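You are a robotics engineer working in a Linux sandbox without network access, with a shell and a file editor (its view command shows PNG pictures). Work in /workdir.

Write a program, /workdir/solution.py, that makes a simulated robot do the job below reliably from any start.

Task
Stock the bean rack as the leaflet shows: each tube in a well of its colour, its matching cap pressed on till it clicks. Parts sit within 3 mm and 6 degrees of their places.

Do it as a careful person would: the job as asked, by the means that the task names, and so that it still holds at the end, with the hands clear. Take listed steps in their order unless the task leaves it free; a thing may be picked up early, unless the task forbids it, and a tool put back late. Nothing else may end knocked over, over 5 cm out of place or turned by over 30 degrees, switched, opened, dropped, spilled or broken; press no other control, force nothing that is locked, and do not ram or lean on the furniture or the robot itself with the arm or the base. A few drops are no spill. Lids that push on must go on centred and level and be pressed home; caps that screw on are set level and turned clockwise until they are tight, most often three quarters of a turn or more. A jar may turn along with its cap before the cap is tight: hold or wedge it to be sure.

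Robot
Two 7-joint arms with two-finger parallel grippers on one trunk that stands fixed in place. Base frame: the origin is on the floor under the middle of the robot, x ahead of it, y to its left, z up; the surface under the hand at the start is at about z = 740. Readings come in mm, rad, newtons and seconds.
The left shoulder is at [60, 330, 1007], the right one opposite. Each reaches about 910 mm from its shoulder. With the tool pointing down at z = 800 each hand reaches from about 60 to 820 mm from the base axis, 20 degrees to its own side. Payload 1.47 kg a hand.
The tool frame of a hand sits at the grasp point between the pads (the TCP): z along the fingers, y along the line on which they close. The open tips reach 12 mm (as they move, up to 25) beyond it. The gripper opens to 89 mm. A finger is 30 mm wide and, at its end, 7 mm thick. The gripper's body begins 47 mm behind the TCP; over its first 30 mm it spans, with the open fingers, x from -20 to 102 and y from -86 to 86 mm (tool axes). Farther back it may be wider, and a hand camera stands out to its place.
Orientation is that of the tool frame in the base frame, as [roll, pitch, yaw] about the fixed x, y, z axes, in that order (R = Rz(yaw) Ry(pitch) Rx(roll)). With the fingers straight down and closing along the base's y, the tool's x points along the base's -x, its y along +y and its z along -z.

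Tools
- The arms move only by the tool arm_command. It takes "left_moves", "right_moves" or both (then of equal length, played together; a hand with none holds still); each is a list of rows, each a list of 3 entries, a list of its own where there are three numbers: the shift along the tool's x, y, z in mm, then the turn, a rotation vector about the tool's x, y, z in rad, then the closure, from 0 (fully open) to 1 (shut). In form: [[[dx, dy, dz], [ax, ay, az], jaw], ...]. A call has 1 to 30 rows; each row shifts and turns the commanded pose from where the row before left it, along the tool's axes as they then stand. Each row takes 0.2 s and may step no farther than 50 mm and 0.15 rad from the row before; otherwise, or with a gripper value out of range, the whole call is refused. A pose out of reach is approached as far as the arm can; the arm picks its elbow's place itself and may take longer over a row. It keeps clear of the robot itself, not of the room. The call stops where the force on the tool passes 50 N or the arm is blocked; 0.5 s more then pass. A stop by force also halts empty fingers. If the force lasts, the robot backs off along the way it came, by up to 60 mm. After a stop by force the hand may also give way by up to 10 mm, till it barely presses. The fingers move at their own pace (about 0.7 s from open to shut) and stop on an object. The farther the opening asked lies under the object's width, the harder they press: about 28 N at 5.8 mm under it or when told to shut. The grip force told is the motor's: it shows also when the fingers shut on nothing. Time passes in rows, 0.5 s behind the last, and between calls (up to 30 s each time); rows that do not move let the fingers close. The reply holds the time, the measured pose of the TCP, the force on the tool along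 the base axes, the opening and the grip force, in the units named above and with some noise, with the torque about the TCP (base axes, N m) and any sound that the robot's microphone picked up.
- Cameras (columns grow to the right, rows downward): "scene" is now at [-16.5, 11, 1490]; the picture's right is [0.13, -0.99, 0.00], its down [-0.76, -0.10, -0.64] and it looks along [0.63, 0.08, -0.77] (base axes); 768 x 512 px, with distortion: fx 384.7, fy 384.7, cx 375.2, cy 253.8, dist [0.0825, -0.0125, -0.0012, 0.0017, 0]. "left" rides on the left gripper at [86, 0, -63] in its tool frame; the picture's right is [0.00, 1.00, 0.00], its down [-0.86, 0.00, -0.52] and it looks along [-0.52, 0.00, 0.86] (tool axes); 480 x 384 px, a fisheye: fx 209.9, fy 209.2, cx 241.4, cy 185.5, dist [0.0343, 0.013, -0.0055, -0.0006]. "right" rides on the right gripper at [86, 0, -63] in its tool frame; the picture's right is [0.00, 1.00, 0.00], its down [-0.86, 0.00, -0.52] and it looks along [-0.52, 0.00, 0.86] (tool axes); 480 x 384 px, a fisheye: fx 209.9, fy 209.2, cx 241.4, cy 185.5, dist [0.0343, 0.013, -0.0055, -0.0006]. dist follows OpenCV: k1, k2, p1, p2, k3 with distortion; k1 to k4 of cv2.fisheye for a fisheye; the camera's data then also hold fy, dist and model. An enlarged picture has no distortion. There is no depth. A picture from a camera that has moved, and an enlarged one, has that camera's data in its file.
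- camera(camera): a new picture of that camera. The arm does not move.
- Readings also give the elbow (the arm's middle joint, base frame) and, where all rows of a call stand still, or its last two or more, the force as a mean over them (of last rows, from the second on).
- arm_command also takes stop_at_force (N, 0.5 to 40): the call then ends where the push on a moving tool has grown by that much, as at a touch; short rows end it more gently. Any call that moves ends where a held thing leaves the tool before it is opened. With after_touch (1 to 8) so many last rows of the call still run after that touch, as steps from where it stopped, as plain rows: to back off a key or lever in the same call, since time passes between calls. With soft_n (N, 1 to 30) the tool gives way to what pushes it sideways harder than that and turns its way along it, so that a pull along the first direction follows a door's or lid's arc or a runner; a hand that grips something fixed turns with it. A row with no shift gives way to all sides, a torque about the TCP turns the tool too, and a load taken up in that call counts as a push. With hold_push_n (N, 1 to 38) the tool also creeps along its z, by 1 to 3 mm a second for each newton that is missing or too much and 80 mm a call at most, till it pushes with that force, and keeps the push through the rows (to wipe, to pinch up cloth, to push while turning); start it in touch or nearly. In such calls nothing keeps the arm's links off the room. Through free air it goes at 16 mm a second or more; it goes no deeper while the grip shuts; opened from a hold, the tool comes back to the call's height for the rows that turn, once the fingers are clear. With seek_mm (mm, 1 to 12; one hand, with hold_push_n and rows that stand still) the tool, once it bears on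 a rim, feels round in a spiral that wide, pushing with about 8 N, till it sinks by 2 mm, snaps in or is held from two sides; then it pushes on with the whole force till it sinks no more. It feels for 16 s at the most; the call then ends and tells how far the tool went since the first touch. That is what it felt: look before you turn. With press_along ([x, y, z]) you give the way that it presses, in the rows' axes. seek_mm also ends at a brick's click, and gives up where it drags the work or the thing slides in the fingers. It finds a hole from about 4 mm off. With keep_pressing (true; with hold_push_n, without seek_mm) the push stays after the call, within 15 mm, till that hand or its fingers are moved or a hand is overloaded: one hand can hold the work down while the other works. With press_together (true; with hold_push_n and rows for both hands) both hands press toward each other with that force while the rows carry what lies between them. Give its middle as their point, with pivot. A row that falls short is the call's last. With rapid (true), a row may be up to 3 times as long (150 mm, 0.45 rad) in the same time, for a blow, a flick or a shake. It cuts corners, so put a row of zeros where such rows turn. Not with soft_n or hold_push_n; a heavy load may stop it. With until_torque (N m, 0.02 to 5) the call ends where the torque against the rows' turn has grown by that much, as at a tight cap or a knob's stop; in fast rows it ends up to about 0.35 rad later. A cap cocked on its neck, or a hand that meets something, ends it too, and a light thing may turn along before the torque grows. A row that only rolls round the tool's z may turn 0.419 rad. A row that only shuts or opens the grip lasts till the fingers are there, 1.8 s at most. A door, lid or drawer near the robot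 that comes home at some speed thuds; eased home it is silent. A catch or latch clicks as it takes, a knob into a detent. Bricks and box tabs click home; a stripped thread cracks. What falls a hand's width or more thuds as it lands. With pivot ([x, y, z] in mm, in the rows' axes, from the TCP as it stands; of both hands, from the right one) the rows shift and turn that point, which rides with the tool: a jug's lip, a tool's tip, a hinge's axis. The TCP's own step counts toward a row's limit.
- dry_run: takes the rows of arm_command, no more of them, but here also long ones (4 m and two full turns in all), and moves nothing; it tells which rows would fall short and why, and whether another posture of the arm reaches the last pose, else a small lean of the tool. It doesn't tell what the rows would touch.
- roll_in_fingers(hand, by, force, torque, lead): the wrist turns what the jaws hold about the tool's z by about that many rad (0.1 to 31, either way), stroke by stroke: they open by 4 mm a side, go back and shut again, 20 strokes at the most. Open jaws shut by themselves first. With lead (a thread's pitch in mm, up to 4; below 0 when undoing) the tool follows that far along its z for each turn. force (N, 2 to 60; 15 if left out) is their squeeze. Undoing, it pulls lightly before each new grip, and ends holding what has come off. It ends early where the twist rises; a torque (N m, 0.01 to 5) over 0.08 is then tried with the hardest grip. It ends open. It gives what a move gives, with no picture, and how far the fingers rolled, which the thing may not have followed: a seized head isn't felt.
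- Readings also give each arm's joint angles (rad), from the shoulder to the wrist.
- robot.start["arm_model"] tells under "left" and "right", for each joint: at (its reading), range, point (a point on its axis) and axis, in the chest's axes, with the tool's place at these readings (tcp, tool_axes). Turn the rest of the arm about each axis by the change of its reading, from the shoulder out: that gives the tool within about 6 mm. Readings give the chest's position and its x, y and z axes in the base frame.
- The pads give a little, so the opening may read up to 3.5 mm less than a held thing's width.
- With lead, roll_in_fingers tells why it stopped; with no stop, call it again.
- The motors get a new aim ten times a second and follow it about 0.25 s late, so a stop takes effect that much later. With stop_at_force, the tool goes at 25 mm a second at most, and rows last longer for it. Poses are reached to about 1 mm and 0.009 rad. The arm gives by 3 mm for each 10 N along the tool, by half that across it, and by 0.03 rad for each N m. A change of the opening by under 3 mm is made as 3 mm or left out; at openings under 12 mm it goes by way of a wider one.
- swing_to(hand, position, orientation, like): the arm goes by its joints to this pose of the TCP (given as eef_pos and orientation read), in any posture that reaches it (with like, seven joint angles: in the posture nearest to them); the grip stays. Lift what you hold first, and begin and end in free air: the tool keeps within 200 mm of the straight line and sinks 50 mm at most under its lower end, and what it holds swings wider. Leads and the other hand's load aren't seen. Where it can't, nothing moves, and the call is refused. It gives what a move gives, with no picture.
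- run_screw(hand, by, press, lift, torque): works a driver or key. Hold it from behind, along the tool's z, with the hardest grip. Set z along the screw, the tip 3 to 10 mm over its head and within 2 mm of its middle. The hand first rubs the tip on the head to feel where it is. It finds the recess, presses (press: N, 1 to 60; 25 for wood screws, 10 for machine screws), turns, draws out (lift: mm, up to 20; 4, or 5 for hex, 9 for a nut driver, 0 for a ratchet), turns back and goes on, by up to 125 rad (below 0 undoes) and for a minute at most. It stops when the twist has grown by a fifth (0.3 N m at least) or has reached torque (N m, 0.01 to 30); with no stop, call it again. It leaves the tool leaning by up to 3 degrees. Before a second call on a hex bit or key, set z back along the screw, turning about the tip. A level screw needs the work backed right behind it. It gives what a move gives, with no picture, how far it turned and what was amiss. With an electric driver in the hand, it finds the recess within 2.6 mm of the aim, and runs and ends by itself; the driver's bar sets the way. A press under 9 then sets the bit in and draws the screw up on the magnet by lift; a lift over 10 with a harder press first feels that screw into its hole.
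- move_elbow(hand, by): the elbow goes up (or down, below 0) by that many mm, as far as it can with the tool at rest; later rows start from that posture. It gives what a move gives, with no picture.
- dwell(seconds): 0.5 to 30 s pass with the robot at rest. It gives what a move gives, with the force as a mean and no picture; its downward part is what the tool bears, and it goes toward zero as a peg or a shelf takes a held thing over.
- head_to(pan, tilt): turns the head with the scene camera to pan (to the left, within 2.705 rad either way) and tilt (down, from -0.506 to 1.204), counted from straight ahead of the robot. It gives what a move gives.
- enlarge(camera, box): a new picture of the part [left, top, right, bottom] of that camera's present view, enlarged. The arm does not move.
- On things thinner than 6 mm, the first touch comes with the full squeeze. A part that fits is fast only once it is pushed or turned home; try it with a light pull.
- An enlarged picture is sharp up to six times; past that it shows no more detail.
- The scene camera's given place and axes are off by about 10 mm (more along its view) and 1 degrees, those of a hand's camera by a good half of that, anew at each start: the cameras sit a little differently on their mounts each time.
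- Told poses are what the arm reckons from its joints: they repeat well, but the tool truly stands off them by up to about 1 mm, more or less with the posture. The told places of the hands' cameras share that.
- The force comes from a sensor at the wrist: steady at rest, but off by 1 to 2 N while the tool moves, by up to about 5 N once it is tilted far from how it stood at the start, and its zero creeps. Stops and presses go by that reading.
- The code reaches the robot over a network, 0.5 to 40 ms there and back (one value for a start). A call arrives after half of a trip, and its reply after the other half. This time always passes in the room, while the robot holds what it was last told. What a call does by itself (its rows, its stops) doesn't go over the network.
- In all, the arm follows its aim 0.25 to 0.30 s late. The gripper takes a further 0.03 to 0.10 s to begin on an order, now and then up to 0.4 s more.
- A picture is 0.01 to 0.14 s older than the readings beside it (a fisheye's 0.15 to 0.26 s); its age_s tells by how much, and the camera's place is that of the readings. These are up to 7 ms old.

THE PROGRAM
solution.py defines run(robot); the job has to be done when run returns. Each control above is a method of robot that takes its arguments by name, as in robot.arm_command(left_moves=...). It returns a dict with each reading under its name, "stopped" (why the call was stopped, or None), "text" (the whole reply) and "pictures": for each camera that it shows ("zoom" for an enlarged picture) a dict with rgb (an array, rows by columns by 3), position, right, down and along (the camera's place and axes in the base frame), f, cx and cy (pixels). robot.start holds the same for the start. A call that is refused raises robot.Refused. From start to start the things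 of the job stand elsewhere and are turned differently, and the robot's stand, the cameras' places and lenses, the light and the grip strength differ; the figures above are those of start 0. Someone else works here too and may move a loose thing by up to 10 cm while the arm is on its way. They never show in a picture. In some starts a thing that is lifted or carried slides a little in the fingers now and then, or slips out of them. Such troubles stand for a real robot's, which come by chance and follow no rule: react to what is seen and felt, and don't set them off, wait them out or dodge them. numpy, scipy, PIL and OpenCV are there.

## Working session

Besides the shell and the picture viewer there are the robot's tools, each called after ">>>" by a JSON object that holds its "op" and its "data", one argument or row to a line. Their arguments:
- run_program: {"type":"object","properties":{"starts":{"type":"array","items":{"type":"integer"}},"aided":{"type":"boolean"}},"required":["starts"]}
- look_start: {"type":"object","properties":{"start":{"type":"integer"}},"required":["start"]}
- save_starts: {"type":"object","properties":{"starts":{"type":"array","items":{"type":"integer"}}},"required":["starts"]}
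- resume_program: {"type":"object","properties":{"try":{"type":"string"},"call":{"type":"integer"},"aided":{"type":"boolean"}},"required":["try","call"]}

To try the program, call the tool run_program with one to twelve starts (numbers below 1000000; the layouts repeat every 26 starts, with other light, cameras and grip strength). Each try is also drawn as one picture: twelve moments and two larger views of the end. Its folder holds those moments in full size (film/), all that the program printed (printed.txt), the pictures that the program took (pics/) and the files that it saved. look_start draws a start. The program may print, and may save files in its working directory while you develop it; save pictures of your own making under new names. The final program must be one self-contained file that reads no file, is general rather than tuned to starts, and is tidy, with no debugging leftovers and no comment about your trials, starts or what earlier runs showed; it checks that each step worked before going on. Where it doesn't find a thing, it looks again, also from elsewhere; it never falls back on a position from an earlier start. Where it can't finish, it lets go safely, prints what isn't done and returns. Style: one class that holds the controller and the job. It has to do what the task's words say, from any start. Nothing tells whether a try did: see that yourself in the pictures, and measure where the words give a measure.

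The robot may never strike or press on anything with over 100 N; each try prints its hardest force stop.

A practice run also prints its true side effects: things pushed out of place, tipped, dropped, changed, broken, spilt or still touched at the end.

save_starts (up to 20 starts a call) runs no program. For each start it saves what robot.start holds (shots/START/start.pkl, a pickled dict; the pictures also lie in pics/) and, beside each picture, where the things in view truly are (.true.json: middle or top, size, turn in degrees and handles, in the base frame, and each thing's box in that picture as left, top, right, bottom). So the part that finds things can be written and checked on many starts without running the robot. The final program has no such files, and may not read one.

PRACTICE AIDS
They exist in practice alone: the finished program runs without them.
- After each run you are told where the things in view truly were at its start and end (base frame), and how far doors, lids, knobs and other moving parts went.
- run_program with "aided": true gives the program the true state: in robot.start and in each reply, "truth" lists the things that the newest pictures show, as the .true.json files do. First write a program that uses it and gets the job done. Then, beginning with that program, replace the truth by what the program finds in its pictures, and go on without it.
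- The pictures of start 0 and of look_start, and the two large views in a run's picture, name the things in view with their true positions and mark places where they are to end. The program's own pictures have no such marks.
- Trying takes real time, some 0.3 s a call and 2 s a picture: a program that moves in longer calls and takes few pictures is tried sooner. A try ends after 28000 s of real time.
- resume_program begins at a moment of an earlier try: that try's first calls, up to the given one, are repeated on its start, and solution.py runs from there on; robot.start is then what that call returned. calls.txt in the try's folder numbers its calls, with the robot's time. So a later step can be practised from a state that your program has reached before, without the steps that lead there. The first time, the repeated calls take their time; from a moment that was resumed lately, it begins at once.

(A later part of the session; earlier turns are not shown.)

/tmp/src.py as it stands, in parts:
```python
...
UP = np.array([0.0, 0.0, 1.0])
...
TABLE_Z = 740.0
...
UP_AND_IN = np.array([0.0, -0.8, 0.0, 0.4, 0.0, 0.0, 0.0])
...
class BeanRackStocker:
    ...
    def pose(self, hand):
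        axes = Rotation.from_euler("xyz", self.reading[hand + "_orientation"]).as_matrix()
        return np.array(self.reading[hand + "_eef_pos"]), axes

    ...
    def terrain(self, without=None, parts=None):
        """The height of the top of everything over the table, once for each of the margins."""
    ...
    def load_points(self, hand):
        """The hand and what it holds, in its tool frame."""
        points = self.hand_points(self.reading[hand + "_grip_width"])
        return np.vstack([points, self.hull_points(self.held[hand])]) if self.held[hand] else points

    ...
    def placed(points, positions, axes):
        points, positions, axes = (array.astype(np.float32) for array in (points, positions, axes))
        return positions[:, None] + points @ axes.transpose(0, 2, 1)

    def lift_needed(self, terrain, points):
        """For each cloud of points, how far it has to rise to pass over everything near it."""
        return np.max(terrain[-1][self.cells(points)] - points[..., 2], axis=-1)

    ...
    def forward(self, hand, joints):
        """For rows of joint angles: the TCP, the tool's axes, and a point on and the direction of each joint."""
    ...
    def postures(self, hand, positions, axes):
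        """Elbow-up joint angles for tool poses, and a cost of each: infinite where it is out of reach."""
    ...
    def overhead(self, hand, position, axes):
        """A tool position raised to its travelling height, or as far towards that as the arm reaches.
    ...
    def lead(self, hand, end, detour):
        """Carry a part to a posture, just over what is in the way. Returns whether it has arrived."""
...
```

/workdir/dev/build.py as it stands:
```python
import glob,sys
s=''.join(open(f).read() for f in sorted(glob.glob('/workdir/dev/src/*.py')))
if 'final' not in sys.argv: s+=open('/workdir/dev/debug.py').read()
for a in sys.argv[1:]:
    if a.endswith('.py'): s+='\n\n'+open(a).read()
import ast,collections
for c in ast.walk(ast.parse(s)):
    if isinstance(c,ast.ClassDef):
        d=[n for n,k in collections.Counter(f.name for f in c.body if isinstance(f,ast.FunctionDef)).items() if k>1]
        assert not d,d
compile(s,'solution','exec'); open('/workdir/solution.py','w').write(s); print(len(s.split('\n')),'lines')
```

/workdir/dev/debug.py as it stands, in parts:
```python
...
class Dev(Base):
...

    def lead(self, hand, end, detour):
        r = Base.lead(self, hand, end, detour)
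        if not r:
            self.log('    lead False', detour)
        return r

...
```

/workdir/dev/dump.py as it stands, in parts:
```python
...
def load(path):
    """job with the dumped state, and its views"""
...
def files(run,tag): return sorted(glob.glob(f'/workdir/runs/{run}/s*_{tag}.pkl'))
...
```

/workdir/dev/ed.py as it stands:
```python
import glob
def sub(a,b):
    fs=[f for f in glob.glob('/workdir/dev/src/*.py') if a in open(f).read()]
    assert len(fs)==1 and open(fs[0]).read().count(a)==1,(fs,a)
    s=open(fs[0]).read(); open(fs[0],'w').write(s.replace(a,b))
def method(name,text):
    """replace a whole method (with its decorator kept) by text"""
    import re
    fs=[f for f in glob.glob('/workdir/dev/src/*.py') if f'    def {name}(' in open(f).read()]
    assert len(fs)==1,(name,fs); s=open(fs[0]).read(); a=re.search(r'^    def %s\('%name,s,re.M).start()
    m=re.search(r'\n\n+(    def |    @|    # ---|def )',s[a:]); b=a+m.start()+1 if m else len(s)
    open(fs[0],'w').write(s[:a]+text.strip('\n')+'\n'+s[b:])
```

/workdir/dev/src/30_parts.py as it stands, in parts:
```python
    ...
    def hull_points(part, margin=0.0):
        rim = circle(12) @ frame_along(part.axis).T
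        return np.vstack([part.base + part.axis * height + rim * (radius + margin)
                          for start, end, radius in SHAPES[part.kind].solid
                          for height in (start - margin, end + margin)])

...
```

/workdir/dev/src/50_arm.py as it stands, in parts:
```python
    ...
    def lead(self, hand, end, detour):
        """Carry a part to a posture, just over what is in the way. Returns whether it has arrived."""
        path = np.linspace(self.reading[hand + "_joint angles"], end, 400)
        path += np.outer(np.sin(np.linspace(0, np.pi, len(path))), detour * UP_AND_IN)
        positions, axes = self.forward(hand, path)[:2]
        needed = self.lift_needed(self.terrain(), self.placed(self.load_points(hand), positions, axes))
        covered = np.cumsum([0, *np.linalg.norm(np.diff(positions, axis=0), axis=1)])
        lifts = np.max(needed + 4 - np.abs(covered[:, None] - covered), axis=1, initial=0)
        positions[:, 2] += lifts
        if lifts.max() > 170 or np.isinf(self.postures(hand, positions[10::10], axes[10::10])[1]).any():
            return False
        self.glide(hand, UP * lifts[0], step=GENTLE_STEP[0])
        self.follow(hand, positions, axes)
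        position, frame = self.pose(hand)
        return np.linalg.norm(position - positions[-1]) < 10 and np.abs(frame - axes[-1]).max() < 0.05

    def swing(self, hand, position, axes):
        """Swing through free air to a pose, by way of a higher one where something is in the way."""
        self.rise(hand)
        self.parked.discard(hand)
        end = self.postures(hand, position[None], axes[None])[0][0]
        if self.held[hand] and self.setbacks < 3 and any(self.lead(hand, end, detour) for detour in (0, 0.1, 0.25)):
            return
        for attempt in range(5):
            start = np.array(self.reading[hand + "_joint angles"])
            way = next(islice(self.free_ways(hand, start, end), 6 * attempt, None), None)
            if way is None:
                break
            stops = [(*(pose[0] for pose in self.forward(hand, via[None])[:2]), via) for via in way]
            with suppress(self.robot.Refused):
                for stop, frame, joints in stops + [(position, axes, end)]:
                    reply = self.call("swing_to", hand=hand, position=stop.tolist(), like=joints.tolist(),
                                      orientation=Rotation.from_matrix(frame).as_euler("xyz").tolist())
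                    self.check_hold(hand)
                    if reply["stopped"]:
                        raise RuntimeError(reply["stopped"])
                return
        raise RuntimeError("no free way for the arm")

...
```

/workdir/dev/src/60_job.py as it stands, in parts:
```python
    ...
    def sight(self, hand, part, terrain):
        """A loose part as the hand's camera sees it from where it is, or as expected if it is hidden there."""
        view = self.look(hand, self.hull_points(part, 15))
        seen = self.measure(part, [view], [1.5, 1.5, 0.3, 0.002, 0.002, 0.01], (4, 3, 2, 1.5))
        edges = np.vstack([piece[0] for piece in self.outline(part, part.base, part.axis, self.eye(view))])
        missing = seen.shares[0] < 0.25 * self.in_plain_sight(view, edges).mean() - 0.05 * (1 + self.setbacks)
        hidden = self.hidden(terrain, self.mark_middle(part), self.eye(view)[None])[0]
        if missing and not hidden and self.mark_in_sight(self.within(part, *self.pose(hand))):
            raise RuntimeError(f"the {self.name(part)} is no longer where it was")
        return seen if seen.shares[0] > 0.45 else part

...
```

View /tmp/m.png

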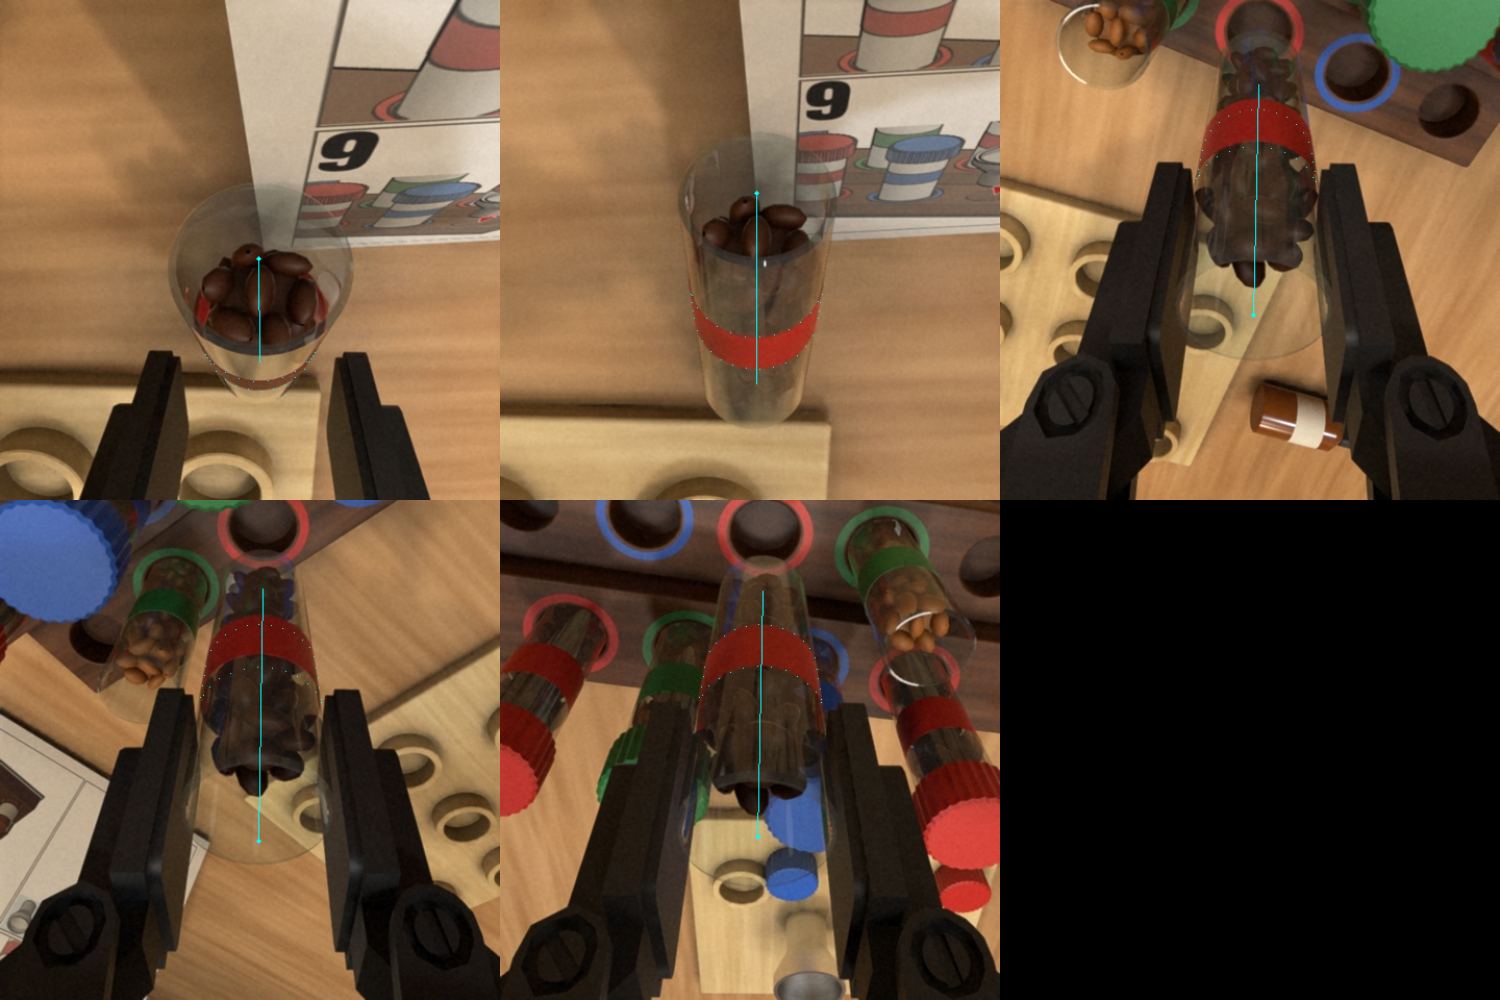

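```bash
cd /workdir/dev && python3 - <<'E'
from ed import *
sub("- 0.05 * (1 + self.setbacks)","- 0.05 - 0.1 * self.setbacks")
E
cat > t41.py <<'E'
from dump import *
import collections
C=collections.Counter()
for run in ('032_start78','032_start90','032_start86'):
  fs=files(run,'held'); ss=files(run,'sight'); last=None
  for f in fs:
    s=[x for x in ss if x<f][-1]
    if s==last: continue
    last=s
    J,V=load(f); J0,_=load(s)
    hand=next(h for h in J.held if J.held[h])
    end=np.array(J.reading[hand+'_joint angles']); p,a=J.pose(hand); end=J.postures(hand,p[None],a[None])[0][0]
    p0,a0=J0.pose(hand); p0=p0-UP*22
    lift=max(J.lift_needed(J.terrain(),p0+J.load_points(hand)@a0.T),0); p0=J.overhead(hand,p0+UP*lift,a0)
    J.reading[hand+'_joint angles']=J.postures(hand,p0[None],a0[None])[0][0]
    out=[]
    def cmd(h,rows,**k):
        a=np.array([r[0] for r in rows]); b=np.array([r[1] for r in rows]); out.append((len(rows),np.linalg.norm(a,axis=1).max().round(1).item(),np.linalg.norm(b,axis=1).max().round(3).item()))
    J.command=cmd; fol=J.follow
    def follow(h,P,A):
        z=J.placed(J.hull_points(J.held[h]),P,A)[...,2].min(axis=1)-TABLE_Z; out.append(np.round([z[0],z.max(),z[-1]]).tolist()); fol(h,P,A)
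    J.follow=follow
    t=time.time()
    for d in (0,0.1,0.25):
        J.lead(hand,end,d)
        if out: break
    C[d if out else None]+=1
    print(J.held[hand].kind,d,out,'%.1fs'%(time.time()-t))
print(C)
E
python3 t41.py; python3 build.py; awk 'length>120{print FILENAME": "FNR}' src/*.py
```

```text
tube 0 [(1, 5.7, 0.0), [49.0, 135.0, 73.0], (25, 21.3, 0.026)] 0.1s
tube 0 [(1, 4.0, 0.0), [55.0, 107.0, 84.0], (20, 19.4, 0.119)] 0.1s
tube 0 [(1, 0.0, 0.0), [40.0, 73.0, 73.0], (7, 18.6, 0.04)] 0.1s
tube 0 [(1, 4.0, 0.0), [47.0, 153.0, 151.0], (20, 19.6, 0.031)] 0.1s
tube 0 [(1, 4.0, 0.0), [47.0, 153.0, 153.0], (14, 19.3, 0.024)] 0.1s
cap 0 [(2, 19.0, 0.0), [78.0, 153.0, 153.0], (19, 20.5, 0.046)] 0.1s
cap 0 [(1, 4.0, 0.0), [52.0, 154.0, 154.0], (16, 20.4, 0.123)] 0.1s
cap 0 [(1, 0.0, 0.0), [40.0, 158.0, 158.0], (15, 20.0, 0.022)] 0.1s
cap 0 [(1, 0.0, 0.0), [40.0, 83.0, 39.0], (20, 19.8, 0.096)] 0.1s
cap 0 [(2, 10.8, 0.0), [62.0, 158.0, 158.0], (10, 19.5, 0.007)] 0.1s
tube 0 [(1, 0.0, 0.0), [40.0, 158.0, 110.0], (31, 21.2, 0.004)] 0.1s
tube 0 [(1, 0.0, 0.0), [40.0, 44.0, 39.0], (27, 2.2, 0.118)] 0.1s
tube 0 [(1, 13.3, 0.0), [53.0, 158.0, 157.0], (15, 19.1, 0.02)] 0.1s
tube 0 [(1, 4.0, 0.0), [62.0, 158.0, 75.0], (28, 21.0, 0.059)] 0.1s
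tube 0 [(1, 16.3, 0.0), [56.0, 158.0, 157.0], (13, 19.8, 0.03)] 0.1s
tube 0 [(1, 0.0, 0.0), [40.0, 158.0, 79.0], (39, 21.2, 0.098)] 0.1s
tube 0 [(2, 17.5, 0.0), [75.0, 158.0, 157.0], (12, 19.0, 0.001)] 0.1s
cap 0 [(1, 0.0, 0.0), [40.0, 158.0, 158.0], (22, 20.7, 0.001)] 0.1s
cap 0 [(1, 0.0, 0.0), [40.0, 158.0, 158.0], (18, 20.3, 0.034)] 0.1s
cap 0 [(1, 4.0, 0.0), [80.0, 159.0, 159.0], (16, 20.3, 0.073)] 0.1s
mister 0 [(1, 0.0, 0.0), [40.0, 158.0, 102.0], (27, 21.1, 0.006)] 0.1s
mister 0 [(1, 0.0, 0.0), [40.0, 40.0, 40.0], (27, 0.8, 0.119)] 0.1s
mister 0 [(1, 0.0, 0.0), [40.0, 158.0, 156.0], (17, 20.1, 0.076)] 0.1s
funnel 0 [(1, 0.0, 0.0), [40.0, 158.0, 154.0], (22, 20.7, 0.104)] 0.1s
tube 0 [(1, 4.0, 0.0), [47.0, 55.0, 39.0], (23, 20.5, 0.04)] 0.1s
tube 0 [(1, 0.0, 0.0), [40.0, 76.0, 73.0], (18, 20.1, 0.031)] 0.1s
tube 0 [(1, 4.0, 0.0), [52.0, 52.0, 41.0], (15, 19.4, 0.0)] 0.1s
tube 0 [(1, 0.0, 0.0), [40.0, 55.0, 42.0], (19, 20.1, 0.119)] 0.1s
tube 0 [(1, 0.0, 0.0), [40.0, 73.0, 73.0], (13, 20.2, 0.045)] 0.1s
tube 0 [(1, 2.6, 0.0), [43.0, 123.0, 41.0], (39, 22.1, 0.057)] 0.1s
tube 0 [(1, 0.0, 0.0), [40.0, 55.0, 39.0], (19, 20.4, 0.119)] 0.1s
tube 0 [(1, 0.0, 0.0), [40.0, 82.0, 82.0], (18, 19.9, 0.031)] 0.1s
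tube 0 [(1, 4.0, 0.0), [47.0, 154.0, 154.0], (22, 20.2, 0.008)] 0.1s
cap 0 [(1, 6.9, 0.0), [47.0, 83.0, 38.0], (30, 20.2, 0.05)] 0.1s
cap 0 [(1, 0.0, 0.0), [40.0, 153.0, 153.0], (22, 21.0, 0.104)] 0.1s
cap 0 [(1, 0.0, 0.0), [40.0, 153.0, 153.0], (14, 19.9, 0.023)] 0.1s
cap 0 [(1, 10.5, 0.0), [51.0, 159.0, 159.0], (18, 20.9, 0.064)] 0.1s
cap 0 [(1, 0.0, 0.0), [40.0, 158.0, 40.0], (36, 20.9, 0.094)] 0.1s
cap 0 [(1, 0.0, 0.0), [40.0, 158.0, 158.0], (18, 19.9, 0.05)] 0.1s
tube 0 [(1, 4.0, 0.0), [47.0, 88.0, 88.0], (20, 20.2, 0.044)] 0.1s
tube 0 [(3, 15.8, 0.0), [98.0, 158.0, 41.0], (24, 20.5, 0.084)] 0.1s
tube 0 [(1, 0.0, 0.0), [40.0, 55.0, 40.0], (21, 20.1, 0.119)] 0.1s
tube 0 [(1, 0.0, 0.0), [40.0, 158.0, 158.0], (15, 20.4, 0.004)] 0.1s
tube 0 [(1, 0.0, 0.0), [40.0, 135.0, 45.0], (34, 21.6, 0.121)] 0.1s
tube 0 [(1, 0.0, 0.0), [40.0, 55.0, 40.0], (19, 20.6, 0.124)] 0.2s
tube 0 [(1, 0.0, 0.0), [40.0, 158.0, 149.0], (13, 19.0, 0.003)] 0.1s
cap 0 [(1, 0.0, 0.0), [40.0, 100.0, 87.0], (23, 8.9, 0.121)] 0.1s
cap 0 [(1, 0.0, 0.0), [40.0, 159.0, 159.0], (17, 20.4, 0.024)] 0.1s
cap 0 [(5, 17.1, 0.0), [128.0, 158.0, 63.0], (18, 20.1, 0.116)] 0.1s
cap 0 [(1, 0.0, 0.0), [40.0, 158.0, 158.0], (18, 20.5, 0.034)] 0.1s
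cap 0 [(3, 14.4, 0.0), [83.0, 158.0, 158.0], (12, 18.9, 0.027)] 0.1s
mister 0 [(1, 4.0, 0.0), [47.0, 47.0, 39.0], (18, 20.7, 0.033)] 0.1s
mister 0 [(1, 0.0, 0.0), [40.0, 158.0, 149.0], (24, 20.6, 0.093)] 0.1s
funnel 0 [(1, 5.8, 0.0), [46.0, 158.0, 156.0], (17, 19.8, 0.072)] 0.1s
tube 0 [(1, 4.0, 0.0), [73.0, 73.0, 73.0], (13, 20.1, 0.087)] 0.1s
tube 0 [(2, 11.7, 0.0), [63.0, 135.0, 41.0], (30, 21.5, 0.114)] 0.1s
tube 0 [(1, 0.0, 0.0), [40.0, 73.0, 73.0], (9, 18.9, 0.034)] 0.1s
tube 0 [(1, 0.0, 0.0), [40.0, 144.0, 53.0], (27, 21.1, 0.104)] 0.1s
tube 0 [(1, 0.0, 0.0), [40.0, 86.0, 86.0], (9, 18.4, 0.036)] 0.1s
tube 0 [(1, 4.0, 0.0), [47.0, 153.0, 152.0], (17, 19.8, 0.073)] 0.1s
cap 0 [(3, 17.7, 0.0), [110.0, 153.0, 101.0], (20, 17.9, 0.121)] 0.1s
cap 0 [(1, 3.5, 0.0), [44.0, 153.0, 153.0], (13, 19.3, 0.003)] 0.1s
cap 0 [(1, 4.0, 0.0), [44.0, 155.0, 155.0], (24, 20.7, 0.036)] 0.1s
cap 0 [(1, 0.0, 0.0), [40.0, 158.0, 158.0], (15, 20.1, 0.088)] 0.1s
cap 0 [(1, 4.0, 0.0), [45.0, 158.0, 60.0], (31, 21.0, 0.098)] 0.1s
cap 0 [(1, 9.0, 0.0), [49.0, 160.0, 160.0], (11, 19.9, 0.046)] 0.1s
tube 0 [(3, 14.1, 0.0), [82.0, 129.0, 74.0], (18, 20.8, 0.001)] 0.1s
tube 0 [(1, 0.0, 0.0), [40.0, 40.0, 40.0], (19, 20.0, 0.12)] 0.1s
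tube 0 [(1, 1.8, 0.0), [42.0, 158.0, 155.0], (14, 20.2, 0.053)] 0.1s
tube 0 [(1, 0.3, 0.0), [40.0, 158.0, 106.0], (33, 20.8, 0.12)] 0.1s
tube 0 [(1, 0.0, 0.0), [40.0, 52.0, 52.0], (19, 20.3, 0.121)] 0.1s
tube 0 [(1, 3.5, 0.0), [44.0, 158.0, 155.0], (14, 19.3, 0.03)] 0.1s
tube 0 [(1, 0.0, 0.0), [40.0, 158.0, 97.0], (36, 21.3, 0.055)] 0.1s
tube 0 [(1, 0.0, 0.0), [40.0, 52.0, 52.0], (19, 19.9, 0.12)] 0.1s
tube 0 [(1, 3.3, 0.0), [43.0, 158.0, 154.0], (14, 20.0, 0.119)] 0.1s
cap 0 [(1, 0.0, 0.0), [40.0, 158.0, 69.0], (34, 20.7, 0.067)] 0.1s
cap 0 [(1, 15.6, 0.0), [56.0, 158.0, 158.0], (14, 20.0, 0.028)] 0.1s
cap 0 [(1, 0.0, 0.0), [40.0, 158.0, 77.0], (25, 20.3, 0.096)] 0.1s
cap 0 [(1, 14.3, 0.0), [54.0, 158.0, 158.0], (14, 19.7, 0.031)] 0.1s
cap 0 [(1, 5.2, 0.0), [45.0, 164.0, 74.0], (25, 20.2, 0.121)] 0.1s
cap 0 [(1, 0.0, 0.0), [40.0, 41.0, 41.0], (19, 19.6, 0.122)] 0.1s
cap 0 [(1, 3.2, 0.0), [43.0, 158.0, 158.0], (14, 19.9, 0.002)] 0.1s
mister 0 [(1, 4.0, 0.0), [47.0, 157.0, 140.0], (22, 20.8, 0.032)] 0.1s
funnel 0 [(1, 0.0, 0.0), [40.0, 50.0, 39.0], (17, 19.9, 0.043)] 0.1s
funnel 0 [(1, 13.9, 0.0), [54.0, 158.0, 155.0], (15, 19.9, 0.116)] 0.1s
Counter({0: 85})
2052 lines
```

```bash
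cd /workdir/dev && python3 - <<'E'
from ed import *
sub("def lead(self, hand, end, detour):","def lead(self, hand, end):")
sub('''        path = np.linspace(self.reading[hand + "_joint angles"], end, 400)
        path += np.outer(np.sin(np.linspace(0, np.pi, len(path))), detour * UP_AND_IN)
        positions, axes = self.forward(hand, path)[:2]
''','''        positions, axes = self.forward(hand, np.linspace(self.reading[hand + "_joint angles"], end, 400))[:2]
''')
sub("needed + 4 - np.abs","needed + 14 - np.abs")
sub("any(self.lead(hand, end, detour) for detour in (0, 0.1, 0.25)):","self.lead(hand, end):")
s=open('debug.py').read().replace("hand, end, detour)","hand, end)").replace("'    lead False', detour","'    lead False'")
open('debug.py','w').write(s)
E
sed -i 's/J.lead(hand,end,d)/J.lead(hand,end)/' t41.py; python3 t41.py | tail -4; python3 build.py
```

```text
mister 0 [(1, 14.0, 0.0), [57.0, 167.0, 150.0], (22, 20.3, 0.032)] 0.1s
funnel 0 [(1, 0.0, 0.0), [40.0, 60.0, 39.0], (17, 20.4, 0.045)] 0.1s
funnel 0 [(2, 12.0, 0.0), [64.0, 168.0, 165.0], (15, 19.9, 0.116)] 0.1s
Counter({0: 85})
2050 lines
```

>>> {"op": "run_program", "data": {
  "starts": [91,93,94,95,96,104]
}}

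```text
start 91: the program ran to its end; ended at 1499 s after 1309 calls; force stops 0; side effects: none; picture: runs/033_start91/film.png
truly, at the start (base frame, mm): tube rack middle [569.0, 12.0, 763.0], turned -161.0 degrees; bean tube middle [506.0, 232.0, 799.0], turned 121.0 degrees; bean tube middle [623.0, 277.0, 799.0], turned -130.0 degrees; bean tube middle [606.0, 485.0, 755.0], turned 3.0 degrees; bean tube middle [706.0, 271.0, 799.0], turned 87.0 degrees; bean tube middle [438.0, 320.0, 755.0], turned -89.0 degrees; bean tube middle [776.0, 330.0, 755.0], turned -89.0 degrees; bean tube middle [720.0, 132.0, 755.0], turned 12.0 degrees; dosing funnel middle [442.0, -271.0, 763.0], turned 86.0 degrees; bean mister middle [561.0, 413.0, 796.0], turned 112.0 degrees; tube cap middle [675.0, -284.0, 758.0], turned 178.0 degrees; tube cap middle [620.0, -219.0, 758.0], turned -30.0 degrees; tube cap middle [605.0, -335.0, 758.0], turned -91.0 degrees; tube cap middle [559.0, -180.0, 758.0], turned -99.0 degrees; tube cap middle [684.0, -346.0, 758.0], turned 37.0 degrees; tube cap middle [690.0, -168.0, 758.0], turned 33.0 degrees
truly, at the end (base frame, mm): tube rack middle [569.0, 12.0, 763.0], turned -161.0 degrees; bean tube middle [655.0, 13.0, 817.0], turned 104.0 degrees; bean tube middle [604.0, -6.0, 817.0], turned -146.0 degrees; bean tube middle [611.0, 57.0, 799.0], turned 127.0 degrees; bean tube middle [502.0, -40.0, 817.0], turned 40.0 degrees; bean tube middle [554.0, -23.0, 817.0], turned -109.0 degrees; bean tube middle [560.0, 39.0, 799.0], turned 108.0 degrees; bean tube middle [510.0, 21.0, 799.0], turned -175.0 degrees; dosing funnel middle [459.0, 3.0, 773.0], turned -153.0 degrees; bean mister middle [662.0,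 74.0, 796.0], turned 146.0 degrees; tube cap middle [502.0, -40.0, 862.0], turned -123.0 degrees; tube cap middle [510.0, 21.0, 844.0], turned 15.0 degrees; tube cap middle [554.0, -23.0, 862.0], turned -48.0 degrees; tube cap middle [655.0, 13.0, 862.0], turned -84.0 degrees; tube cap middle [611.0, 57.0, 844.0], turned 80.0 degrees; tube cap middle [560.0, 39.0, 844.0], turned 49.0 degrees

start 93: the program ran to its end; ended at 1756 s after 1513 calls; force stops 0; side effects: none; picture: runs/033_start93/film.png
truly, at the start (base frame, mm): tube rack middle [618.0, 132.0, 763.0], turned -115.0 degrees; bean tube middle [841.0, 387.0, 755.0], turned -93.0 degrees; bean tube middle [724.0, 446.0, 799.0], turned 160.0 degrees; bean tube middle [590.0, 482.0, 799.0], turned -90.0 degrees; bean tube middle [730.0, 338.0, 799.0], turned -90.0 degrees; bean tube middle [627.0, 316.0, 799.0], turned 174.0 degrees; bean tube middle [645.0, 517.0, 799.0], turned 72.0 degrees; bean tube middle [488.0, 375.0, 755.0], turned 92.0 degrees; dosing funnel middle [629.0, -171.0, 773.0], turned -2.0 degrees; bean mister middle [752.0, 579.0, 755.0], turned -3.0 degrees; tube cap middle [783.0, -170.0, 754.0], turned 6.0 degrees; tube cap middle [695.0, -158.0, 758.0], turned 179.0 degrees; tube cap middle [665.0, -282.0, 754.0], turned 20.0 degrees; tube cap middle [662.0, -74.0, 758.0], turned 44.0 degrees; tube cap middle [730.0, -232.0, 758.0], turned -90.0 degrees; tube cap middle [555.0, -55.0, 755.0], turned 116.0 degrees
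truly, at the end (base frame, mm): tube rack middle [619.0, 132.0, 763.0], turned -115.0 degrees; bean tube middle [594.0, 144.0, 799.0], turned 130.0 degrees; bean tube middle [656.0, 144.0, 817.0], turned 176.0 degrees; bean tube middle [633.0, 95.0, 817.0], turned -76.0 degrees; bean tube middle [609.0, 47.0, 817.0], turned -119.0 degrees; bean tube middle [617.0, 192.0, 799.0], turned 159.0 degrees; bean tube middle [679.0, 193.0, 817.0], turned 42.0 degrees; bean tube middle [571.0, 95.0, 799.0], turned -157.0 degrees; dosing funnel middle [547.0, 46.0, 773.0], turned 7.0 degrees; bean mister middle [640.0, 241.0, 796.0], turned 161.0 degrees; tube cap middle [594.0, 144.0, 844.0], turned -5.0 degrees; tube cap middle [571.0, 95.0, 844.0], turned -151.0 degrees; tube cap middle [633.0, 95.0, 862.0], turned -130.0 degrees; tube cap middle [609.0, 47.0, 862.0], turned 59.0 degrees; tube cap middle [617.0, 192.0, 844.0], turned -31.0 degrees; tube cap middle [679.0, 193.0, 862.0], turned -75.0 degrees

start 94: the program ran to its end; ended at 1410 s after 1244 calls; force stops 0; side effects: none; picture: runs/033_start94/film.png
truly, at the start (base frame, mm): tube rack middle [572.0, -22.0, 763.0], turned 19.0 degrees; bean tube middle [646.0, 360.0, 799.0], turned 166.0 degrees; bean tube middle [619.0, 489.0, 755.0], turned 0.0 degrees; bean tube middle [666.0, 133.0, 755.0], turned 7.0 degrees; bean tube middle [716.0, 251.0, 799.0], turned 120.0 degrees; bean tube middle [551.0, 319.0, 799.0], turned -9.0 degrees; bean tube middle [789.0, 336.0, 755.0], turned -95.0 degrees; bean tube middle [714.0, 324.0, 799.0], turned -37.0 degrees; dosing funnel middle [538.0, -210.0, 773.0], turned -90.0 degrees; bean mister middle [453.0, 290.0, 755.0], turned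 83.0 degrees; tube cap middle [680.0, -260.0, 758.0], turned -90.0 degrees; tube cap middle [610.0, -188.0, 758.0], turned -90.0 degrees; tube cap middle [610.0, -332.0, 758.0], turned -90.0 degrees; tube cap middle [540.0, -332.0, 758.0], turned -90.0 degrees; tube cap middle [680.0, -332.0, 758.0], turned -90.0 degrees; tube cap middle [696.0, -198.0, 758.0], turned 25.0 degrees
truly, at the end (base frame, mm): tube rack middle [572.0, -22.0, 763.0], turned 19.0 degrees; bean tube middle [486.0, -21.0, 817.0], turned 120.0 degrees; bean tube middle [632.0, -31.0, 799.0], turned -65.0 degrees; bean tube middle [530.0, -65.0, 799.0], turned 72.0 degrees; bean tube middle [639.0, 31.0, 817.0], turned 104.0 degrees; bean tube middle [589.0, 14.0, 817.0], turned -26.0 degrees; bean tube middle [580.0, -48.0, 799.0], turned -133.0 degrees; bean tube middle [538.0, -3.0, 817.0], turned -53.0 degrees; dosing funnel middle [683.0, -13.0, 773.0], turned -133.0 degrees; bean mister middle [479.0, -82.0, 796.0], turned -148.0 degrees; tube cap middle [639.0, 31.0, 862.0], turned -76.0 degrees; tube cap middle [632.0, -31.0, 844.0], turned -89.0 degrees; tube cap middle [589.0, 14.0, 862.0], turned -46.0 degrees; tube cap middle [486.0, -21.0, 862.0], turned -48.0 degrees; tube cap middle [530.0, -65.0, 844.0], turned -30.0 degrees; tube cap middle [580.0, -48.0, 844.0], turned 25.0 degrees

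start 95: the program ran to its end; ended at 1470 s after 1324 calls; force stops 0; side effects: none; picture: runs/033_start95/film.png
truly, at the start (base frame, mm): tube rack middle [660.0, 25.0, 763.0], turned -90.0 degrees; bean tube middle [518.0, 131.0, 755.0], turned -169.0 degrees; bean tube middle [699.0, 485.0, 755.0], turned 1.0 degrees; bean tube middle [482.0, 394.0, 755.0], turned 92.0 degrees; bean tube middle [561.0, 324.0, 799.0], turned 148.0 degrees; bean tube middle [740.0, 204.0, 799.0], turned 159.0 degrees; bean tube middle [614.0, 317.0, 799.0], turned -158.0 degrees; bean tube middle [837.0, 405.0, 755.0], turned -89.0 degrees; dosing funnel middle [508.0, -303.0, 760.0], turned -92.0 degrees; bean mister middle [588.0, 260.0, 796.0], turned -90.0 degrees; tube cap middle [767.0, -238.0, 758.0], turned -69.0 degrees; tube cap middle [628.0, -163.0, 758.0], turned 141.0 degrees; tube cap middle [737.0, -378.0, 756.0], turned 174.0 degrees; tube cap middle [571.0, -371.0, 758.0], turned 84.0 degrees; tube cap middle [690.0, -287.0, 758.0], turned -77.0 degrees; tube cap middle [780.0, -178.0, 755.0], turned 85.0 degrees
truly, at the end (base frame, mm): tube rack middle [660.0, 25.0, 763.0], turned -90.0 degrees; bean tube middle [632.0, 25.0, 799.0], turned 69.0 degrees; bean tube middle [688.0, 52.0, 817.0], turned 137.0 degrees; bean tube middle [632.0, 79.0, 799.0], turned 158.0 degrees; bean tube middle [688.0, 106.0, 817.0], turned 134.0 degrees; bean tube middle [688.0, -2.0, 817.0], turned 101.0 degrees; bean tube middle [688.0, -55.0, 817.0], turned 172.0 degrees; bean tube middle [633.0, -29.0, 799.0], turned -15.0 degrees; dosing funnel middle [633.0, -83.0, 773.0], turned -127.0 degrees; bean mister middle [632.0, 133.0,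 796.0], turned -148.0 degrees; tube cap middle [688.0, -55.0, 862.0], turned -55.0 degrees; tube cap middle [633.0, -29.0, 844.0], turned -175.0 degrees; tube cap middle [632.0, 79.0, 844.0], turned -73.0 degrees; tube cap middle [688.0, 106.0, 862.0], turned 129.0 degrees; tube cap middle [688.0, -2.0, 862.0], turned -19.0 degrees; tube cap middle [632.0, 25.0, 844.0], turned -162.0 degrees

start 96: the program ran to its end; ended at 1370 s after 1213 calls; force stops 0; side effects: none; picture: runs/033_start96/film.png
truly, at the start (base frame, mm): tube rack middle [604.0, 16.0, 763.0], turned -170.0 degrees; bean tube middle [763.0, 369.0, 799.0], turned -49.0 degrees; bean tube middle [772.0, 139.0, 755.0], turned 17.0 degrees; bean tube middle [678.0, 491.0, 755.0], turned 179.0 degrees; bean tube middle [598.0, 321.0, 799.0], turned -171.0 degrees; bean tube middle [660.0, 238.0, 799.0], turned -90.0 degrees; bean tube middle [591.0, 137.0, 755.0], turned 0.0 degrees; bean tube middle [761.0, 275.0, 799.0], turned -114.0 degrees; dosing funnel middle [502.0, -255.0, 763.0], turned 77.0 degrees; bean mister middle [486.0, 272.0, 755.0], turned -89.0 degrees; tube cap middle [745.0, -244.0, 758.0], turned 163.0 degrees; tube cap middle [672.0, -268.0, 758.0], turned -68.0 degrees; tube cap middle [655.0, -366.0, 758.0], turned 101.0 degrees; tube cap middle [591.0, -341.0, 758.0], turned -90.0 degrees; tube cap middle [657.0, -185.0, 758.0], turned 171.0 degrees; tube cap middle [726.0, -168.0, 758.0], turned 95.0 degrees
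truly, at the end (base frame, mm): tube rack middle [604.0, 16.0, 763.0], turned -170.0 degrees; bean tube middle [529.0, -26.0, 817.0], turned -82.0 degrees; bean tube middle [547.0, 34.0, 799.0], turned -97.0 degrees; bean tube middle [653.0, 53.0, 799.0], turned -104.0 degrees; bean tube middle [689.0, 2.0, 817.0], turned 157.0 degrees; bean tube middle [582.0, -16.0, 817.0], turned -107.0 degrees; bean tube middle [600.0, 43.0, 799.0], turned 3.0 degrees; bean tube middle [636.0, -7.0, 817.0], turned -144.0 degrees; dosing funnel middle [493.0, 25.0, 773.0], turned -161.0 degrees; bean mister middle [706.0, 61.0, 796.0], turned -95.0 degrees; tube cap middle [600.0, 43.0, 844.0], turned -167.0 degrees; tube cap middle [547.0, 34.0, 844.0], turned -23.0 degrees; tube cap middle [582.0, -16.0, 862.0], turned 144.0 degrees; tube cap middle [689.0, 2.0, 862.0], turned -49.0 degrees; tube cap middle [653.0, 53.0, 844.0], turned -161.0 degrees; tube cap middle [529.0, -26.0, 862.0], turned 107.0 degrees

start 104: the program ran to its end; ended at 1598 s after 1394 calls; force stops 0; side effects: none; picture: runs/033_start104/film.png
truly, at the start (base frame, mm): tube rack middle [549.0, 35.0, 763.0], turned 172.0 degrees; bean tube middle [760.0, 223.0, 785.0], turned -68.0 degrees; bean tube middle [729.0, 490.0, 755.0], turned -5.0 degrees; bean tube middle [499.0, 227.0, 799.0], turned -24.0 degrees; bean tube middle [661.0, 413.0, 799.0], turned -13.0 degrees; bean tube middle [431.0, 423.0, 755.0], turned -96.0 degrees; bean tube middle [563.0, 158.0, 755.0], turned -2.0 degrees; bean tube middle [714.0, 290.0, 799.0], turned -14.0 degrees; dosing funnel middle [586.0, -263.0, 773.0], turned -23.0 degrees; bean mister middle [432.0, 351.0, 755.0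], turned 84.0 degrees; tube cap middle [513.0, -180.0, 758.0], turned -159.0 degrees; tube cap middle [573.0, -193.0, 758.0], turned 180.0 degrees; tube cap middle [609.0, -376.0, 756.0], turned 96.0 degrees; tube cap middle [540.0, -332.0, 758.0], turned -90.0 degrees; tube cap middle [680.0, -332.0, 758.0], turned -90.0 degrees; tube cap middle [693.0, -205.0, 758.0], turned 88.0 degrees
truly, at the end (base frame, mm): tube rack middle [549.0, 35.0, 763.0], turned 172.0 degrees; bean tube middle [553.0, 63.0, 799.0], turned -38.0 degrees; bean tube middle [500.0, 71.0, 799.0], turned -8.0 degrees; bean tube middle [518.0, 12.0, 817.0], turned -40.0 degrees; bean tube middle [624.0, -4.0, 817.0], turned -45.0 degrees; bean tube middle [607.0, 55.0, 799.0], turned 67.0 degrees; bean tube middle [465.0, 20.0, 817.0], turned -48.0 degrees; bean tube middle [571.0, 4.0, 817.0], turned -45.0 degrees; dosing funnel middle [446.0, 78.0, 773.0], turned 85.0 degrees; bean mister middle [659.0, 47.0, 796.0], turned -80.0 degrees; tube cap middle [465.0, 20.0, 862.0], turned -68.0 degrees; tube cap middle [500.0, 71.0, 844.0], turned 149.0 degrees; tube cap middle [518.0, 12.0, 862.0], turned -79.0 degrees; tube cap middle [624.0, -4.0, 862.0], turned -63.0 degrees; tube cap middle [607.0, 55.0, 844.0], turned -76.0 degrees; tube cap middle [553.0, 63.0, 844.0], turned 43.0 degrees
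```

```bash
cd /workdir; rm -rf runs/033*/pics; for f in runs/033*/out.txt; do echo "== $f snaps $(grep -c 'heard.*snap' $f)"; grep -E "FAIL|SLID|END|Not done|stocked\.|rack move|Traceback| push |t180|Setback|lead False| ! " $f | grep -v snap | cut -c1-220; done; cat runs/033*/out.txt | grep -c " follow "
```

```text
== runs/033_start104/out.txt snaps 7
  99   71.5 rack move [0. 0. 0.] 0.0 at [548.39  35.02 740.  ] 171.8
1187 1347.3    ! arm_command stopped in row 3 (left hand): the held thing left the tool; the commanded pose is now the measured one []
1187 1347.3 FAIL mister 4 the mister slipped out of the fingers
Setback: the mister slipped out of the fingers
The rack is stocked.
1394 1598.2 END cpu 298 rss 408
== runs/033_start91/out.txt snaps 7
  99   75.7 rack move [0. 0. 0.] 0.0 at [568.93  12.98 740.  ] -160.9
 892 1027.5 FAIL tube 7 the blue tube is no longer where it was
Setback: the blue tube is no longer where it was
The rack is stocked.
1309 1499.1 END cpu 286 rss 414
== runs/033_start93/out.txt snaps 7
  99   70.6 rack move [0. 0. 0.] 0.0 at [618.78 131.85 740.  ] -115.4
 316  340.7 FAIL cap 0 the red cap is no longer where it was
Setback: the red cap is no longer where it was
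 383  434.8     SLID from red cap [680.2 192.4 903.9] t0.1 to red cap [679.9 192.1 907.9] t0.8
 758  837.7     lead False
 791  886.7    ! arm_command stopped in row 3 (right hand): the held thing left the tool; the commanded pose is now the measured one []
 791  886.7 FAIL tube 6 the red tube slipped out of the fingers
Setback: the red tube slipped out of the fingers
 965 1110.5    ! arm_command stopped in row 5 (left hand): the held thing left the tool; the commanded pose is now the measured one []
 965 1110.5 FAIL tube 7 the blue tube slipped out of the fingers
Setback: the blue tube slipped out of the fingers
1173 1357.8    ! arm_command stopped in row 5 (right hand): the held thing left the tool; the commanded pose is now the measured one []
1173 1357.8 FAIL cap 6 the red cap slipped out of the fingers
Setback: the red cap slipped out of the fingers
The rack is stocked.
1513 1755.6 END cpu 451 rss 402
== runs/033_start94/out.txt snaps 7
  99   71.6 rack move [0. 0. 0.] 0.0 at [571.52 -21.5  740.  ] 18.5
The rack is stocked.
1244 1410.1 END cpu 261 rss 398
== runs/033_start95/out.txt snaps 7
  99   74.5 rack move [0. 0. 0.] 0.0 at [660.27  25.4  740.  ] -90.0
 299  326.0     lead False
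1013 1129.5 FAIL cap 6 the red cap is no longer where it was
Setback: the red cap is no longer where it was
The rack is stocked.
1324 1469.4 END cpu 269 rss 411
== runs/033_start96/out.txt snaps 7
  99   71.6 rack move [0. 0. 0.] 0.0 at [604.04  15.72 740.  ] -170.5
1129 1274.6     lead False
The rack is stocked.
1213 1369.7 END cpu 246 rss 385
144
```

```bash
cd /workdir && cat > dev/t45.py <<'E'
import glob,re,sys,numpy as np,collections
np.set_printoptions(precision=2,suppress=True,linewidth=170)
E=[];Q=[];Z=[]
for f in sorted(glob.glob(f'/workdir/runs/{sys.argv[1]}*/out.txt')):
    seq=[]
    for l in open(f):
        if ' follow ' in l:
            v=[np.array(x.split(),float) for x in re.findall(r'\[([^\]]*)\]',l)]
            E.append(np.linalg.norm(v[0]));Q.append(abs(float(l.split()[-1])));Z.append(np.array(l.split(' z ')[1].split()[:4],float))
        if ' tap ' in l: seq.append(l)
        elif seq:
            if len(seq)>3:
                print(f)
                for s in seq: print('  ',re.sub(r'\s+',' ',s))
            seq=[]
print(np.sort(E)[-8:],np.sort(Q)[-8:],np.percentile(Z,[0,10,50,90,100],axis=0))
E
python3 dev/t45.py 033
```

```text
/workdir/runs/033_start91/out.txt
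   1001 1175.7 tap tube from [-0.06 -0.33] at [ 0.44 -0.33 15.83] tool [ 0.54 -0.08] True [0.1, 0.3, -1.1] [-0.04, 0.01, -0.01] 
   1002 1177.4 tap tube from [ 0.44 -0.33] at [ 0.34 -0.23 15.73] tool [ 0.4 -0.08] True [-0.2, 0.4, -1.0] [-0.06, -0.03, 0.01] 
   1003 1179.2 tap tube from [ 0.34 -0.23] at [ 0.14 -0.13 11.83] tool [ 0.19 -0.01] False [0.2, 0.3, -0.7] [-0.02, 0.01, -0.01] 
   1004 1181.5 tap tube from [ 0.14 -0.13] at [ 0.54 -0.43 0.53] tool [ 0.69 -0.08] False [0.2, 0.5, 1.8] [0.01, 0.09, 0.01] 
[  2.66   2.7    2.92   3.2    3.27   3.8   48.81 363.66] [0.5  0.54 0.56 0.57 0.64 0.7  0.74 0.84] [[ 39.   37.   40.   40. ]
 [ 40.   37.   66.2  40. ]
 [ 47.   47.  163.  150. ]
 [ 85.1  69.7 168.  168. ]
 [168.  164.  168.  168. ]]
```

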